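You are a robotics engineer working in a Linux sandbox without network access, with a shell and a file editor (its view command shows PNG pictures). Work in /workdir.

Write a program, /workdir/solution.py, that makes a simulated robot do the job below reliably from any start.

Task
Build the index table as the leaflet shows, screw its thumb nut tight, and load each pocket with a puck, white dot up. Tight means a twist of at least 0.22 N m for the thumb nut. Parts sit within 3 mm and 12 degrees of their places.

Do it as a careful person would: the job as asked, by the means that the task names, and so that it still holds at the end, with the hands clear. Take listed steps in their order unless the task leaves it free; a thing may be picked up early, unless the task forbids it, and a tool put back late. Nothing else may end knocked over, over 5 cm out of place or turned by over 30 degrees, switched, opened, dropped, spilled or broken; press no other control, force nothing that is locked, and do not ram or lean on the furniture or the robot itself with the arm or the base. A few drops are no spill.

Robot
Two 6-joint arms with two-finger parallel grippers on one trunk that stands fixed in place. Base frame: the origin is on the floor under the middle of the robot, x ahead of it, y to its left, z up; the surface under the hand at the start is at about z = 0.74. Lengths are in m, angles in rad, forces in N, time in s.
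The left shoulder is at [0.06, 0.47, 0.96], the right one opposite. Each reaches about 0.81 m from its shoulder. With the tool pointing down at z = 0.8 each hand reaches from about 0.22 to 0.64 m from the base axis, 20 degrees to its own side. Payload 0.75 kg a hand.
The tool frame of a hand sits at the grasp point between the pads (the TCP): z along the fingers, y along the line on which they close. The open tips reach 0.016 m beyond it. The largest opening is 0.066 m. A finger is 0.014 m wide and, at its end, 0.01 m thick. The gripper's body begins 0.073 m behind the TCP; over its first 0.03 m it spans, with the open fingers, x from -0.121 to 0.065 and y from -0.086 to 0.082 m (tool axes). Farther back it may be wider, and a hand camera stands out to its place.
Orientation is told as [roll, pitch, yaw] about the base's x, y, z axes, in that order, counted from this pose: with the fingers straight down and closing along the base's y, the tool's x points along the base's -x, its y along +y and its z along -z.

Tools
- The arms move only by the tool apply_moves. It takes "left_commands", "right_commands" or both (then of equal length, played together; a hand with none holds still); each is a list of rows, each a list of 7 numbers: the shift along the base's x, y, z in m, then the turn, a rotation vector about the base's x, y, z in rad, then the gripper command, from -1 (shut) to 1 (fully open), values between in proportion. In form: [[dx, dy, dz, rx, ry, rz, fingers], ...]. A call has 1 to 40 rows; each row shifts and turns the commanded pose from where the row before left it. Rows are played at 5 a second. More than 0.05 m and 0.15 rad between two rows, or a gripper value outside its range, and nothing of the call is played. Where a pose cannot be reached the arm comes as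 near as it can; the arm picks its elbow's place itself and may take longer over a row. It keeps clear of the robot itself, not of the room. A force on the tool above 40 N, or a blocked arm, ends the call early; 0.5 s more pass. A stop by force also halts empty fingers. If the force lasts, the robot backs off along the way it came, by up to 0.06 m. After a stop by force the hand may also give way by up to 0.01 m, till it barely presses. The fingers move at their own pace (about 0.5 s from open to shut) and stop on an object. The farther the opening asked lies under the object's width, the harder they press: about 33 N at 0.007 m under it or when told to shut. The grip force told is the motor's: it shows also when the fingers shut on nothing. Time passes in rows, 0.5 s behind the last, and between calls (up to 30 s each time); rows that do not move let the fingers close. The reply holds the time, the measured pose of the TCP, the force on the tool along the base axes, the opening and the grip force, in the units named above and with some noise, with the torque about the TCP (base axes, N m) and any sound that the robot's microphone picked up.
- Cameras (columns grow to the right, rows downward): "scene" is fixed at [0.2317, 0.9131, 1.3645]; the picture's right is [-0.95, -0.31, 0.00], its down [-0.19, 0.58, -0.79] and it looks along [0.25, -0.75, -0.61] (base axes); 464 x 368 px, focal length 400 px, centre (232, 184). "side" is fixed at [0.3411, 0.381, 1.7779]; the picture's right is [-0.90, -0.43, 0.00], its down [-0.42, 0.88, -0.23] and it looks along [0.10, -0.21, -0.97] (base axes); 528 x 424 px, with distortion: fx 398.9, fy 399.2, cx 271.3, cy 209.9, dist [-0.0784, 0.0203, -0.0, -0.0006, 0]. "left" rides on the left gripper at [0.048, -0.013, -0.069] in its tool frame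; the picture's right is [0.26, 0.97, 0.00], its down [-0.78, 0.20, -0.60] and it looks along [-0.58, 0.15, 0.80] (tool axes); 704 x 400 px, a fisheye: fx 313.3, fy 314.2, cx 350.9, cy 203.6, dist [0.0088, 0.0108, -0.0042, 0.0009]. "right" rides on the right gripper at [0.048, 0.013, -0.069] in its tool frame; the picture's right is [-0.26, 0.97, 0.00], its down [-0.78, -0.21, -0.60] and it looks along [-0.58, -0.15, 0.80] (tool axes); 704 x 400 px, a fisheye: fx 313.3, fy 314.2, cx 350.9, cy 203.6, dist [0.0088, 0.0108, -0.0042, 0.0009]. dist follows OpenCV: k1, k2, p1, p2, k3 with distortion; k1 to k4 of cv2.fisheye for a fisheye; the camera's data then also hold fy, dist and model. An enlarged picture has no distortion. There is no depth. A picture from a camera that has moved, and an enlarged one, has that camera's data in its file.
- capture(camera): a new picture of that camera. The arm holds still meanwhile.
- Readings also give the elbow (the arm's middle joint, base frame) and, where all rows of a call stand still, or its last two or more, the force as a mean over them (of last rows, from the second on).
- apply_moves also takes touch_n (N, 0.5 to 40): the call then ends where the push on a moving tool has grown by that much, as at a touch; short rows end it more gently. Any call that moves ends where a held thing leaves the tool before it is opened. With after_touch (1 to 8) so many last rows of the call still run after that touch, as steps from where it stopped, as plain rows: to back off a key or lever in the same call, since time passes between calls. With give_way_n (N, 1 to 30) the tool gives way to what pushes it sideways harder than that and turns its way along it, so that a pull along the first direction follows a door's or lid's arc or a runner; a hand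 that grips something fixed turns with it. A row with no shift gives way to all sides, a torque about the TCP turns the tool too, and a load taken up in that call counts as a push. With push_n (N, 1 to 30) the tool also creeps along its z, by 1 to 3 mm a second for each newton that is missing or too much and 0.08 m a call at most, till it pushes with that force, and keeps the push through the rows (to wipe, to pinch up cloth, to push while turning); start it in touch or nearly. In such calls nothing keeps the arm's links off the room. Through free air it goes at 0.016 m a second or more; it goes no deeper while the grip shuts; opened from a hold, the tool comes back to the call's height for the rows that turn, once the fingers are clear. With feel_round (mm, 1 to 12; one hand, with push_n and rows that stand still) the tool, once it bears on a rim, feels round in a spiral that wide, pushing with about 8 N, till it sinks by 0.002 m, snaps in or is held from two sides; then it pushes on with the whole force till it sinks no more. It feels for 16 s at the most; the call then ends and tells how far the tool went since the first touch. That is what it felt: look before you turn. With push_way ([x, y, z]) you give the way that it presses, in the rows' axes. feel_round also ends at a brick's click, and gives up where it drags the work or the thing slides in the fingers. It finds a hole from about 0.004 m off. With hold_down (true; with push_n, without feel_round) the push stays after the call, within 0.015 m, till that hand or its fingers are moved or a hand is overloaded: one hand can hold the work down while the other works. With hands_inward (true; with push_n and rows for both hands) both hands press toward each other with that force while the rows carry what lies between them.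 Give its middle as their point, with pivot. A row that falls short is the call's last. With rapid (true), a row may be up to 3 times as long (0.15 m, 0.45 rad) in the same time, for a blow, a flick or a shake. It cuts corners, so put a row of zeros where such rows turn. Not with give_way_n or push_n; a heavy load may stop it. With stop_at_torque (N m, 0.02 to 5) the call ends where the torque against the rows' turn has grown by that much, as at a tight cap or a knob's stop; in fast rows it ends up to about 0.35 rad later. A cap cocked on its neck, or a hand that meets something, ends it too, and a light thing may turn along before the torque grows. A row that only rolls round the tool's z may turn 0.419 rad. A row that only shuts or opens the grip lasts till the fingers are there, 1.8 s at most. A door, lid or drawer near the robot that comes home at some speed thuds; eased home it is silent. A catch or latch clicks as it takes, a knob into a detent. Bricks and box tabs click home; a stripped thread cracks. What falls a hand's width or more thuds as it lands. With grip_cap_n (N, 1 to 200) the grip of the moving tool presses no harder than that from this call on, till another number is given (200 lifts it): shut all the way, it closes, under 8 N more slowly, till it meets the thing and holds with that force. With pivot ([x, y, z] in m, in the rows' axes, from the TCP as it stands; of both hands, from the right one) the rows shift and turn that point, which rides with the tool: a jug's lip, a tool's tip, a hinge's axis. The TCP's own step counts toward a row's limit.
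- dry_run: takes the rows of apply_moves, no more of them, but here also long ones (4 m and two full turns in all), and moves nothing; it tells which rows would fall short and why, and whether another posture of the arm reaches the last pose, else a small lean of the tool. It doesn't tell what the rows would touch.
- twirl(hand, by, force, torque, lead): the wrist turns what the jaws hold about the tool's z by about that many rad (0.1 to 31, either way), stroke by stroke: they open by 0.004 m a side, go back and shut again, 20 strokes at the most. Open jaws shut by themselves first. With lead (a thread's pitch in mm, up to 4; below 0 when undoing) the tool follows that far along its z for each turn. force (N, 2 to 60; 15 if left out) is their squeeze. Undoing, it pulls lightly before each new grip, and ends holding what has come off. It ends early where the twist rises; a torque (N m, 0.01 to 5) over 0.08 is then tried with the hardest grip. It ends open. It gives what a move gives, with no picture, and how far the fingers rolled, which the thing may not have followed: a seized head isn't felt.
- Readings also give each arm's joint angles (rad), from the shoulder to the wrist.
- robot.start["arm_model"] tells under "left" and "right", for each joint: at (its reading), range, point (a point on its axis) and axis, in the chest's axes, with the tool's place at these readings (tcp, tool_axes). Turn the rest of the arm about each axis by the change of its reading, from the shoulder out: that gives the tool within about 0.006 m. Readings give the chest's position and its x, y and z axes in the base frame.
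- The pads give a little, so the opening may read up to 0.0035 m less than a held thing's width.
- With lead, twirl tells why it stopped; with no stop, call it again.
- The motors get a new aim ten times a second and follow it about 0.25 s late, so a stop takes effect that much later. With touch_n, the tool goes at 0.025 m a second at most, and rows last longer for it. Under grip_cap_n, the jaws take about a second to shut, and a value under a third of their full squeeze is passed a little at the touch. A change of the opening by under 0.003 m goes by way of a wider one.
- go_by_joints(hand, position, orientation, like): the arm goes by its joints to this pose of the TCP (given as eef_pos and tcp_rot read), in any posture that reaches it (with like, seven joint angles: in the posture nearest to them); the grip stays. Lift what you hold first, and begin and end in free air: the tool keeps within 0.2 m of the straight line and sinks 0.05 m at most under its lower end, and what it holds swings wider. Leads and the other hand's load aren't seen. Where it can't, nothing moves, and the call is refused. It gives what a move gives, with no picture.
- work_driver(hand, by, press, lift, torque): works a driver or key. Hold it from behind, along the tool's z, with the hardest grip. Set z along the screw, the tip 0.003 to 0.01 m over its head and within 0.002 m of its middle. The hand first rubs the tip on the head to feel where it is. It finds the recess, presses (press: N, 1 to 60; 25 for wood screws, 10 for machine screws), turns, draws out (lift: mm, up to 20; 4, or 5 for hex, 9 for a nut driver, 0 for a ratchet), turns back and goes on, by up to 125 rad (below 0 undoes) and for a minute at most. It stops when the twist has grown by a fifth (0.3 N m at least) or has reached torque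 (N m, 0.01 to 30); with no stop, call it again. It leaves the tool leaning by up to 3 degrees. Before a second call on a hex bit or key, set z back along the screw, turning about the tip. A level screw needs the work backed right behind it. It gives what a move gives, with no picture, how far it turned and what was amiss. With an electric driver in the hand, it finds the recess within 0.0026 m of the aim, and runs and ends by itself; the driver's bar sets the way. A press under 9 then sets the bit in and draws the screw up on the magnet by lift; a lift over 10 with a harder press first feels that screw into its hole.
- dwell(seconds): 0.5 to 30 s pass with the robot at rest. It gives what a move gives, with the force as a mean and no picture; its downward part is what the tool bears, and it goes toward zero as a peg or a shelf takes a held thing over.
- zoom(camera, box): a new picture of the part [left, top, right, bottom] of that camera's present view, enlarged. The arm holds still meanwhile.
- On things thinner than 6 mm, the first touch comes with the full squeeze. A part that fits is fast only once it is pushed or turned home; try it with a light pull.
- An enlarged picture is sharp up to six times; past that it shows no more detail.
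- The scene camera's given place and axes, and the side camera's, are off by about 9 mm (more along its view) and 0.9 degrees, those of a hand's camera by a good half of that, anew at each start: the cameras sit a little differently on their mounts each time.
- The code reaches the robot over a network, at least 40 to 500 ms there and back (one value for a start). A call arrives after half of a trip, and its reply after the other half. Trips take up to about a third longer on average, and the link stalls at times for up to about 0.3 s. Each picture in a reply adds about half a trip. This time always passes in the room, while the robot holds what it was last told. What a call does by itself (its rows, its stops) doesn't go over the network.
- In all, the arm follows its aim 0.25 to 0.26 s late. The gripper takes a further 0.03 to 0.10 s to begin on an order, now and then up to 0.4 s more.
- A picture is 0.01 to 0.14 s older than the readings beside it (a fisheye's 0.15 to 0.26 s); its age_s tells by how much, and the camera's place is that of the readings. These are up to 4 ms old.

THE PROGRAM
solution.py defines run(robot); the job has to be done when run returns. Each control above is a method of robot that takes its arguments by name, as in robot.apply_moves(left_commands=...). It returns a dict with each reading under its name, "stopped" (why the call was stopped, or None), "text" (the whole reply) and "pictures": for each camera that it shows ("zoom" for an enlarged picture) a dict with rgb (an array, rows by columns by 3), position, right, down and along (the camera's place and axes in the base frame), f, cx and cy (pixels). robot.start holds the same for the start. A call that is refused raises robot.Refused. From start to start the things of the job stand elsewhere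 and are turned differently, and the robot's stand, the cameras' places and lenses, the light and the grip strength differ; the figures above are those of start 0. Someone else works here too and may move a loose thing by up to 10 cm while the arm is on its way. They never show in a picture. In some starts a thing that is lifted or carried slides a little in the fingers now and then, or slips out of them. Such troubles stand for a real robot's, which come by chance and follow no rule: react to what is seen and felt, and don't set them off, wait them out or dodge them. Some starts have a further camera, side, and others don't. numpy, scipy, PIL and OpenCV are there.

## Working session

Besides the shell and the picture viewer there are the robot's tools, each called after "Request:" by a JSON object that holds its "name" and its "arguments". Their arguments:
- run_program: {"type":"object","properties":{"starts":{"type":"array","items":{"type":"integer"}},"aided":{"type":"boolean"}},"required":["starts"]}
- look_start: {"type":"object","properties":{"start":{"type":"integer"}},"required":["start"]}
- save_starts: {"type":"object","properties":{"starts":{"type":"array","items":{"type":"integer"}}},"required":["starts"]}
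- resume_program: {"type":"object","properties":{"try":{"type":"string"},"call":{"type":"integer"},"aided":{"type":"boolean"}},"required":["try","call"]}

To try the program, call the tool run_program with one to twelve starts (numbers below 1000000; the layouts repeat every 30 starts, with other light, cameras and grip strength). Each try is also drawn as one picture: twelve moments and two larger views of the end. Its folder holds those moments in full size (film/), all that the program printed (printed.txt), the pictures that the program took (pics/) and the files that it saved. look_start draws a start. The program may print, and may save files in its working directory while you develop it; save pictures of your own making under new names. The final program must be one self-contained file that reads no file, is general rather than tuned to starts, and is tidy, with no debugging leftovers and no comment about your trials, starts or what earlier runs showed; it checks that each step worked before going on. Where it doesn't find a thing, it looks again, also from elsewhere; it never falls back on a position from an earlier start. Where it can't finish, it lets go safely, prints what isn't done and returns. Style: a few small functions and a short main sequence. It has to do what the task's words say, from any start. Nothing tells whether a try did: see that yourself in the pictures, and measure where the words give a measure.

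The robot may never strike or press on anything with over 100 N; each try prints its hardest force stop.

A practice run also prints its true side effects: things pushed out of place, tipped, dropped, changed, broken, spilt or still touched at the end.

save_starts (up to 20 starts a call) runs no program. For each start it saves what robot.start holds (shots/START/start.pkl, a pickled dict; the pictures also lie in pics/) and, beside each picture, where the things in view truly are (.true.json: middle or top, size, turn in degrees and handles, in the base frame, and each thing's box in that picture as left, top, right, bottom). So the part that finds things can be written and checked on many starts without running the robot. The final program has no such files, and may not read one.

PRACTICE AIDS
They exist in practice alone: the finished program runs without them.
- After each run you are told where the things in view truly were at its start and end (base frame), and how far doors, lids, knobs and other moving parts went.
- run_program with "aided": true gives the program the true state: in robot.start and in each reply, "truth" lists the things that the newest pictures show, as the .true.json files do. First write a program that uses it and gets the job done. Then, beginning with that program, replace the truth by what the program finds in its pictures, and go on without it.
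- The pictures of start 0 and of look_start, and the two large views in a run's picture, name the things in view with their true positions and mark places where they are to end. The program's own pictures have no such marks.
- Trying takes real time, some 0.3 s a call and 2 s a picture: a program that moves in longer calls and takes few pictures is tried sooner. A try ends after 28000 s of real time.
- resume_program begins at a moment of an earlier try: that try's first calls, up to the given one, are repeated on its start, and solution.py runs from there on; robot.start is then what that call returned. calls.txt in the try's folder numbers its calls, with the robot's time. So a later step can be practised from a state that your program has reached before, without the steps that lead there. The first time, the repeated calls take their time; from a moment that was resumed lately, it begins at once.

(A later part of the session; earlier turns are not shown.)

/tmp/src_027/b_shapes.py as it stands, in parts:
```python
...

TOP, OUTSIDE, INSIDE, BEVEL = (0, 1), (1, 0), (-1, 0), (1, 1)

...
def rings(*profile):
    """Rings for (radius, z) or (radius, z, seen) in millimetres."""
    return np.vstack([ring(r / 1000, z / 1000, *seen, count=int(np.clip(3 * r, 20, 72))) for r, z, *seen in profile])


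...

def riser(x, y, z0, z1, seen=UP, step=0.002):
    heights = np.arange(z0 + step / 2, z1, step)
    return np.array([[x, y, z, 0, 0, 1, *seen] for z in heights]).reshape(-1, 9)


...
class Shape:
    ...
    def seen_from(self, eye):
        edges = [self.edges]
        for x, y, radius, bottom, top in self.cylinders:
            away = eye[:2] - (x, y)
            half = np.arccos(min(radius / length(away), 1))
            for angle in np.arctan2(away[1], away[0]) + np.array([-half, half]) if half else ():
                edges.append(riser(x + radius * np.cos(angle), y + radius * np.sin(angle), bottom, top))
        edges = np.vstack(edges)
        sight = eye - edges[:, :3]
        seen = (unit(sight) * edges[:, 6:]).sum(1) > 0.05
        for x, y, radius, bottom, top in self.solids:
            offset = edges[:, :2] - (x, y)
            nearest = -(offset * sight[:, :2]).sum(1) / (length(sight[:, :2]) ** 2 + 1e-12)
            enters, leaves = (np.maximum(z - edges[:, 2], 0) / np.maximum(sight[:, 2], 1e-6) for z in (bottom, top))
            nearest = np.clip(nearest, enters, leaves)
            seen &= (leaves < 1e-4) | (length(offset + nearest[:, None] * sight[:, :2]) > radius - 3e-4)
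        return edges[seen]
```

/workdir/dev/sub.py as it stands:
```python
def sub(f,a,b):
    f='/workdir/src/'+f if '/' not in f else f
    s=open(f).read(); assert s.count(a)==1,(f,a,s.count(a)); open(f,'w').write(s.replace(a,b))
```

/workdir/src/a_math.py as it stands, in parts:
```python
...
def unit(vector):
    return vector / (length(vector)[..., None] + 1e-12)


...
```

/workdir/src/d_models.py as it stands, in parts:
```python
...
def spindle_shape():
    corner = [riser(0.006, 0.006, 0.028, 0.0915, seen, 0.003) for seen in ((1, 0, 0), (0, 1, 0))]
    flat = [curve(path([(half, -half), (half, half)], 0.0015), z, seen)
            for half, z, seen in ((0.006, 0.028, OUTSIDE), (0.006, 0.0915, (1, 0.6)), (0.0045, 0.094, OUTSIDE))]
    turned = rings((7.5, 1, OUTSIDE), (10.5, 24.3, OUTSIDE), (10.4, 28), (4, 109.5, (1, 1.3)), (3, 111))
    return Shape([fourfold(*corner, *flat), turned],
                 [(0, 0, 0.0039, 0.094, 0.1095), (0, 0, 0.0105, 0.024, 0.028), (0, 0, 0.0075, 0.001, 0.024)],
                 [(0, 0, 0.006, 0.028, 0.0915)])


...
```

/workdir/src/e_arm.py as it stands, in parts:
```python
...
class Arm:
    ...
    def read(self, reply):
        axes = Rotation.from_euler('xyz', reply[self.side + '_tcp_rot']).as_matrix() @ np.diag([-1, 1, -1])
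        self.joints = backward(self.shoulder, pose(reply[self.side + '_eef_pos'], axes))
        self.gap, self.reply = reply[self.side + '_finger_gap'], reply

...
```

View /tmp/a.png

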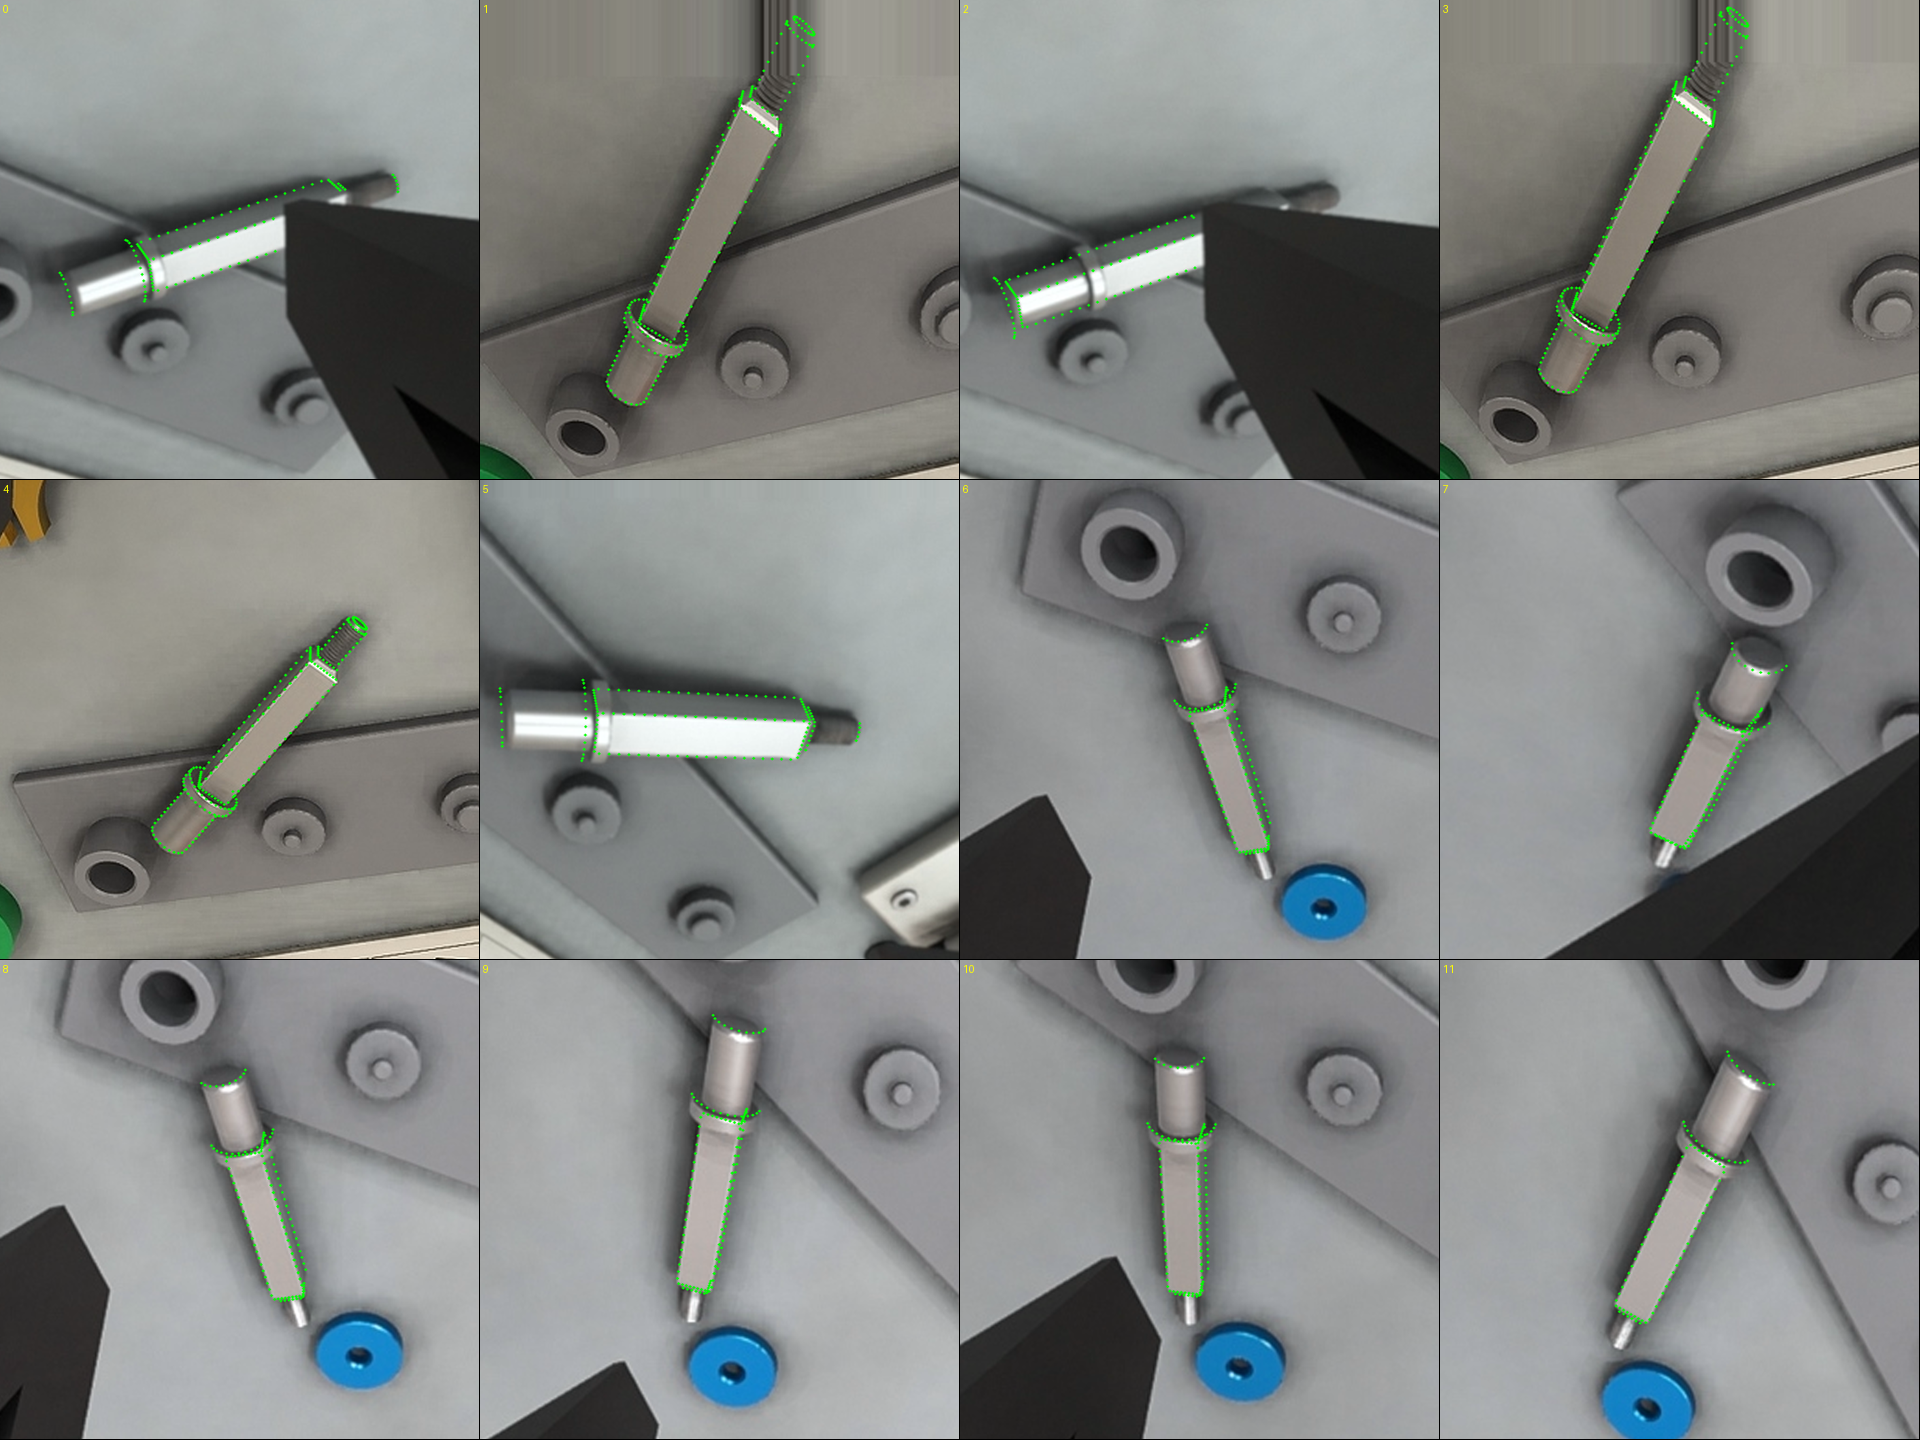

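```bash
cd /workdir; cat > /tmp/ed4.py <<'E'
exec(open('/workdir/dev/sub.py').read())
sub('b_shapes.py','''                edges.append(riser(x + radius * np.cos(angle), y + radius * np.sin(angle), bottom, top))
''','''                edges.append(riser(x + radius * np.cos(angle), y + radius * np.sin(angle), bottom, top, unit(eye)))
''')
sub('b_shapes.py','''def riser(x, y, z0, z1, seen=UP, step=0.002):''','''def riser(x, y, z0, z1, seen, step=0.002):''')
sub('b_shapes.py','''        for x, y, radius, bottom, top in self.solids:
''','''        rise = np.where(abs(sight[:, 2]) < 1e-6, 1e-6, sight[:, 2])
        for x, y, radius, bottom, top in self.solids:
''')
sub('b_shapes.py','''            enters, leaves = (np.maximum(z - edges[:, 2], 0) / np.maximum(sight[:, 2], 1e-6) for z in (bottom, top))
''','''            enters, leaves = np.sort([np.maximum((z - edges[:, 2]) / rise, 0) for z in (bottom, top)], 0)
''')
sub('b_shapes.py','''TOP, OUTSIDE, INSIDE, BEVEL = (0, 1), (1, 0), (-1, 0), (1, 1)''','''TOP, OUTSIDE, BEVEL, BELOW = (0, 1), (1, 0), (1, 1), (0.3, -1)''')
sub('d_models.py','''    turned = rings((7.5, 1, OUTSIDE), (10.5, 24.3, OUTSIDE), (10.4, 28), (4, 109.5, (1, 1.3)), (3, 111))
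''','''    turned = rings((7.5, 1, OUTSIDE), (10.5, 24.3, OUTSIDE), (10.4, 28), (4, 109.5, (1, 1.3)), (3, 111),
                   (10.5, 27.7, BELOW), (4, 109.5, BELOW))
''')
E
python3 /tmp/ed4.py; grep -n INSIDE src/*.py; python3 /tmp/t5.py | grep -v "spindle fits"
```

```text
027_start14 217 (704, 704, 3) 0.71 [0.5892 0.0025 0.7549] head 2.162 slope 0.178 roll -0.09 2.2s
027_start14 225 (704, 704, 3) 0.68 [0.593  0.0018 0.7505] head 2.169 slope 0.147 roll -0.06 2.4s
027_start14 261 (704, 704, 3) 0.65 [0.5879 0.0002 0.7585] head 2.150 slope 0.193 roll -0.09 2.4s
027_start14 278 (704, 704, 3) 0.69 [0.592  0.0025 0.7519] head 2.165 slope 0.166 roll -0.06 2.7s
027_start14 295 (704, 704, 3) 0.8 [0.5937 0.0014 0.7491] head 2.158 slope 0.195 roll -0.05 2.5s
027_start14 327 (704, 704, 3) 0.74 [0.5905 0.0021 0.7539] head 2.162 slope 0.185 roll -0.07 2.3s
027_start19 114 (704, 704, 3) 0.71 [ 0.553  -0.1787  0.7542] head 0.093 slope 0.137 roll -0.02 2.5s
027_start19 117 (704, 704, 3) 0.59 [ 0.5493 -0.1777  0.7555] head 0.099 slope 0.084 roll -0.03 2.5s
027_start19 124 (704, 704, 3) 0.67 [ 0.5524 -0.1787  0.7541] head 0.104 slope 0.103 roll -0.02 2.1s
027_start19 157 (704, 704, 3) 0.64 [ 0.5551 -0.18    0.7538] head 0.091 slope 0.152 roll -0.04 1.9s
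027_start19 177 (704, 704, 3) 0.68 [ 0.554  -0.1786  0.7535] head 0.096 slope 0.131 roll -0.02 2.2s
027_start19 211 (704, 704, 3) 0.66 [ 0.5555 -0.1794  0.7538] head 0.095 slope 0.131 roll -0.01 1.8s
```

View /tmp/a.png

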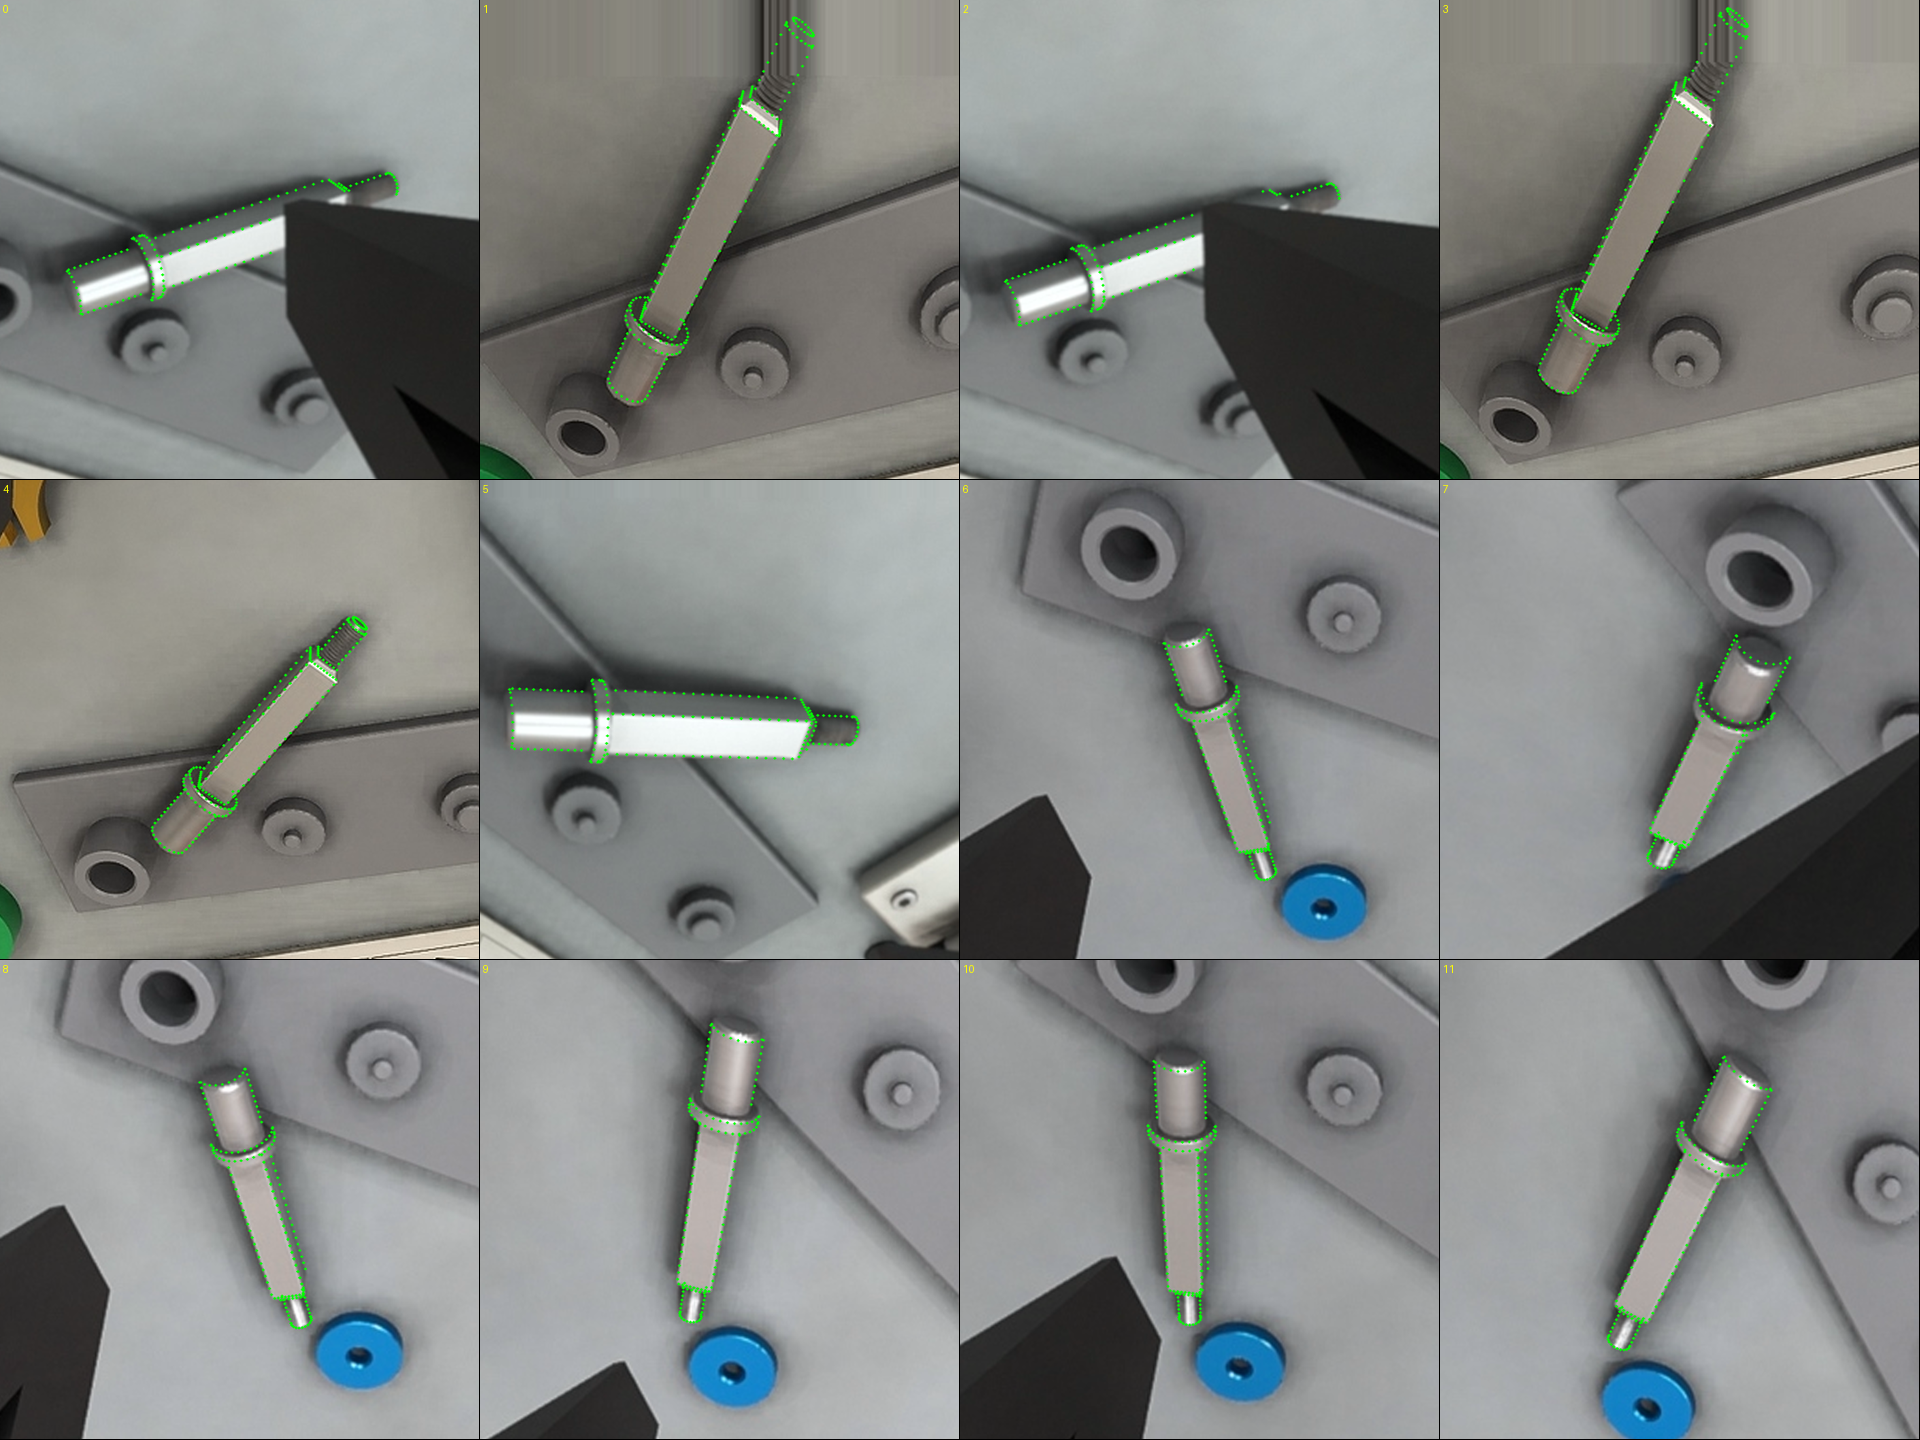

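```bash
cd /workdir; wc -l src/*.py; cat src/a_math.py src/b_shapes.py
```

```text
  151 src/a_math.py
   77 src/b_shapes.py
  140 src/c_vision.py
  129 src/d_models.py
  226 src/e_arm.py
  159 src/f_finding.py
  113 src/g_calib.py
  139 src/h_cell.py
  131 src/i_survey.py
  164 src/j_grips.py
  333 src/k_handling.py
   94 src/l_nut.py
   65 src/z_main.py
 1921 total
"""Builds the index table, tightens its thumb nut and loads its four pockets.

Each arm first calibrates itself and its hand camera on the table's base. Parts are found by colour,
measured by fitting their edges in enlarged pictures, and measured again in the hand and in place.
"""
import functools
import itertools
import math
from dataclasses import dataclass, replace

import cv2
import numpy as np
from scipy.optimize import least_squares
from scipy.spatial import KDTree
from scipy.spatial.transform import Rotation

TABLE = 0.74
UP = np.array([0.0, 0.0, 1.0])
TURN = 2 * np.pi


class Trouble(Exception):
    """A step that did not work."""


# ---------------------------------------------------------------- poses

def rotation(vector):
    return cv2.Rodrigues(np.array(vector, float))[0]


def rotvec(matrix):
    return Rotation.from_matrix(matrix[:3, :3]).as_rotvec()


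def pose(position=(0, 0, 0), matrix=np.eye(3)):
    result = np.zeros((4, 4))
    result[:3, :3], result[:3, 3], result[3, 3] = matrix[:3, :3], position, 1
    return result


def spin(angle):
    c, s = math.cos(angle), math.sin(angle)
    return np.array([[c, -s, 0, 0], [s, c, 0, 0], [0, 0, 1, 0], [0, 0, 0, 1]])


def pitch(angle):
    c, s = math.cos(angle), math.sin(angle)
    return np.array([[c, 0, s, 0], [0, 1, 0, 0], [-s, 0, c, 0], [0, 0, 0, 1]])


def upright(x, y, z, yaw=0.0):
    return pose((x, y, z), spin(yaw))


def raised(frame, height):
    return pose(height * UP) @ frame


def nudged(frame, step):
    """The frame shifted by step[:3] and turned about its own origin by step[3:]."""
    return pose(frame[:3, 3] + step[:3], rotation(step[3:]) @ frame[:3, :3])


def difference(frame, other):
    """The step that nudges other onto frame."""
    return np.r_[frame[:3, 3] - other[:3, 3], rotvec(frame[:3, :3] @ other[:3, :3].T)]


def inverse(frame):
    return pose(-frame[:3, 3] @ frame[:3, :3], frame[:3, :3].T)


def apply(frame, points):
    return np.asarray(points, float) @ frame[:3, :3].T + frame[:3, 3]


def length(vector):
    return np.linalg.norm(vector, axis=-1)


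def unit(vector):
    return vector / (length(vector)[..., None] + 1e-12)


def wrap(angle, period=TURN):
    return (angle + period / 2) % period - period / 2


def yaw_of(frame):
    """The turn about the vertical that is left when the frame's tilt is taken out."""
    return np.arctan2(frame[1, 0] - frame[0, 1], frame[0, 0] + frame[1, 1])


def tilt_of(frame):
    return np.arccos(np.clip(frame[2, 2], -1, 1))


def apart(frame, other):
    return length(frame[:2, 3] - other[:2, 3])


def facing(azimuth, lean):
    """Tool orientation: fingers down, leaning toward the azimuth, closing on a level line."""
    return spin(azimuth) @ pitch(np.pi - lean)


def swung(swing, azimuth):
    """Tool orientation: fingers down at that azimuth, then turned by a level rotation vector."""
    return pose(matrix=rotation(swing)) @ facing(azimuth, 0)


# ---------------------------------------------------------------- kinematics

ELBOW, FOREARM, HAND = np.array([0.05955, 0, 0.3]), 0.3, 0.1997
UPPER_ARM, CROOK = length(ELBOW), np.arctan2(ELBOW[0], ELBOW[2])
LOWEST = np.array([-2.9, -1.7, 0.1, -2.9, 0.15, -2.95])
HIGHEST = np.array([2.9, 1.2, 3.0, 2.9, 2.15, 2.95])


def links(shoulder, q):
    """The frames of the six joints and of the tool."""
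    steps = [pose(shoulder, spin(q[0])), pitch(q[1]), pose(ELBOW, pitch(q[2])),
             pose(FOREARM * UP, spin(q[3])), pitch(q[4]), spin(q[5]), pose(HAND * UP)]
    return list(itertools.accumulate(steps, np.matmul))


def forward(shoulder, q):
    return links(shoulder, q)[-1]


def jacobian(shoulder, q, point):
    frames = links(shoulder, q)[:6]
    axes = np.array([frame[:3, k] for frame, k in zip(frames, (2, 1, 1, 2, 1, 2))])
    return np.vstack([np.cross(axes, [point - frame[:3, 3] for frame in frames]).T, axes.T])


def wrist_of(tool):
    return tool[:3, 3] - HAND * tool[:3, 2]


def backward(shoulder, tool):
    """Joint angles for a tool pose, elbow up; the arm is stretched where the pose is too far."""
    x, y, z = wrist_of(tool) - shoulder
    reach, waist = math.hypot(x, y), math.atan2(y, x)
    bend = math.acos(min((reach ** 2 + z ** 2 - UPPER_ARM ** 2 - FOREARM ** 2) / (2 * UPPER_ARM * FOREARM), 1))
    upper = math.atan2(reach, z) - math.atan2(FOREARM * math.sin(bend), UPPER_ARM + FOREARM * math.cos(bend))
    w = (spin(waist) @ pitch(upper + bend)).T @ tool
    return np.array([waist, upper - CROOK, bend + CROOK, math.atan2(w[1, 2], w[0, 2]),
                     math.atan2(math.hypot(w[0, 2], w[1, 2]), w[2, 2]), math.atan2(w[2, 1], -w[2, 0])])


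# ---------------------------------------------------------------- shapes
# An edge is a row of nine numbers: a point, its tangent, and a direction from which it can be seen.

TOP, OUTSIDE, BEVEL, BELOW = (0, 1), (1, 0), (1, 1), (0.3, -1)


def curve(points, z, seen=TOP):
    """Edges along a level line of points that runs anticlockwise round the material."""
    points = np.asarray(points, float)
    middle, along = (points[1:] + points[:-1]) / 2, unit(np.diff(points, axis=0))
    one = np.ones(len(middle))
    return np.c_[middle, z * one, along, 0 * one, seen[0] * along[:, 1], -seen[0] * along[:, 0], seen[1] * one]


def arc(radius, centre=(0, 0), start=0.0, end=TURN, count=48):
    angles = np.linspace(start, end, count + 1)
    return np.add(centre, radius * np.c_[np.cos(angles), np.sin(angles)])


def ring(radius, z, seen=TOP, centre=(0, 0), count=48):
    return curve(arc(radius, centre, count=count), z, seen)


def path(corners, step=0.002):
    corners = np.array(corners, float)
    sides = [np.linspace(a, b, int(length(b - a) / step) + 1, endpoint=False) for a, b in zip(corners, corners[1:])]
    return np.vstack(sides + [corners[-1]])


def rings(*profile):
    """Rings for (radius, z) or (radius, z, seen) in millimetres."""
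    return np.vstack([ring(r / 1000, z / 1000, *seen, count=int(np.clip(3 * r, 20, 72))) for r, z, *seen in profile])


def box(x0, x1, y0, y1, z, seen=TOP, step=0.002):
    return curve(path([(x0, y0), (x1, y0), (x1, y1), (x0, y1), (x0, y0)], step), z, seen)


def riser(x, y, z0, z1, seen, step=0.002):
    heights = np.arange(z0 + step / 2, z1, step)
    return np.array([[x, y, z, 0, 0, 1, *seen] for z in heights]).reshape(-1, 9)


def placed(frame, edges):
    return np.c_[apply(frame, edges[:, :3]), edges[:, 3:6] @ frame[:3, :3].T, edges[:, 6:] @ frame[:3, :3].T]


def fourfold(*edges):
    return np.vstack([placed(spin(k * TURN / 4), np.vstack(edges)) for k in range(4)])


class Shape:
    """Fixed edges and upright cylinders (x, y, radius, bottom, top); cores hide edges but have no outline."""

    def __init__(self, edges, cylinders=(), cores=()):
        self.edges, self.cylinders, self.solids = np.vstack(edges), cylinders, [*cylinders, *cores]

    def seen_from(self, eye):
        edges = [self.edges]
        for x, y, radius, bottom, top in self.cylinders:
            away = eye[:2] - (x, y)
            half = np.arccos(min(radius / length(away), 1))
            for angle in np.arctan2(away[1], away[0]) + np.array([-half, half]) if half else ():
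                edges.append(riser(x + radius * np.cos(angle), y + radius * np.sin(angle), bottom, top, unit(eye)))
        edges = np.vstack(edges)
        sight = eye - edges[:, :3]
        seen = (unit(sight) * edges[:, 6:]).sum(1) > 0.05
        rise = np.where(abs(sight[:, 2]) < 1e-6, 1e-6, sight[:, 2])
        for x, y, radius, bottom, top in self.solids:
            offset = edges[:, :2] - (x, y)
            nearest = -(offset * sight[:, :2]).sum(1) / (length(sight[:, :2]) ** 2 + 1e-12)
            enters, leaves = np.sort([np.maximum((z - edges[:, 2]) / rise, 0) for z in (bottom, top)], 0)
            nearest = np.clip(nearest, enters, leaves)
            seen &= (leaves < 1e-4) | (length(offset + nearest[:, None] * sight[:, :2]) > radius - 3e-4)
        return edges[seen]
```

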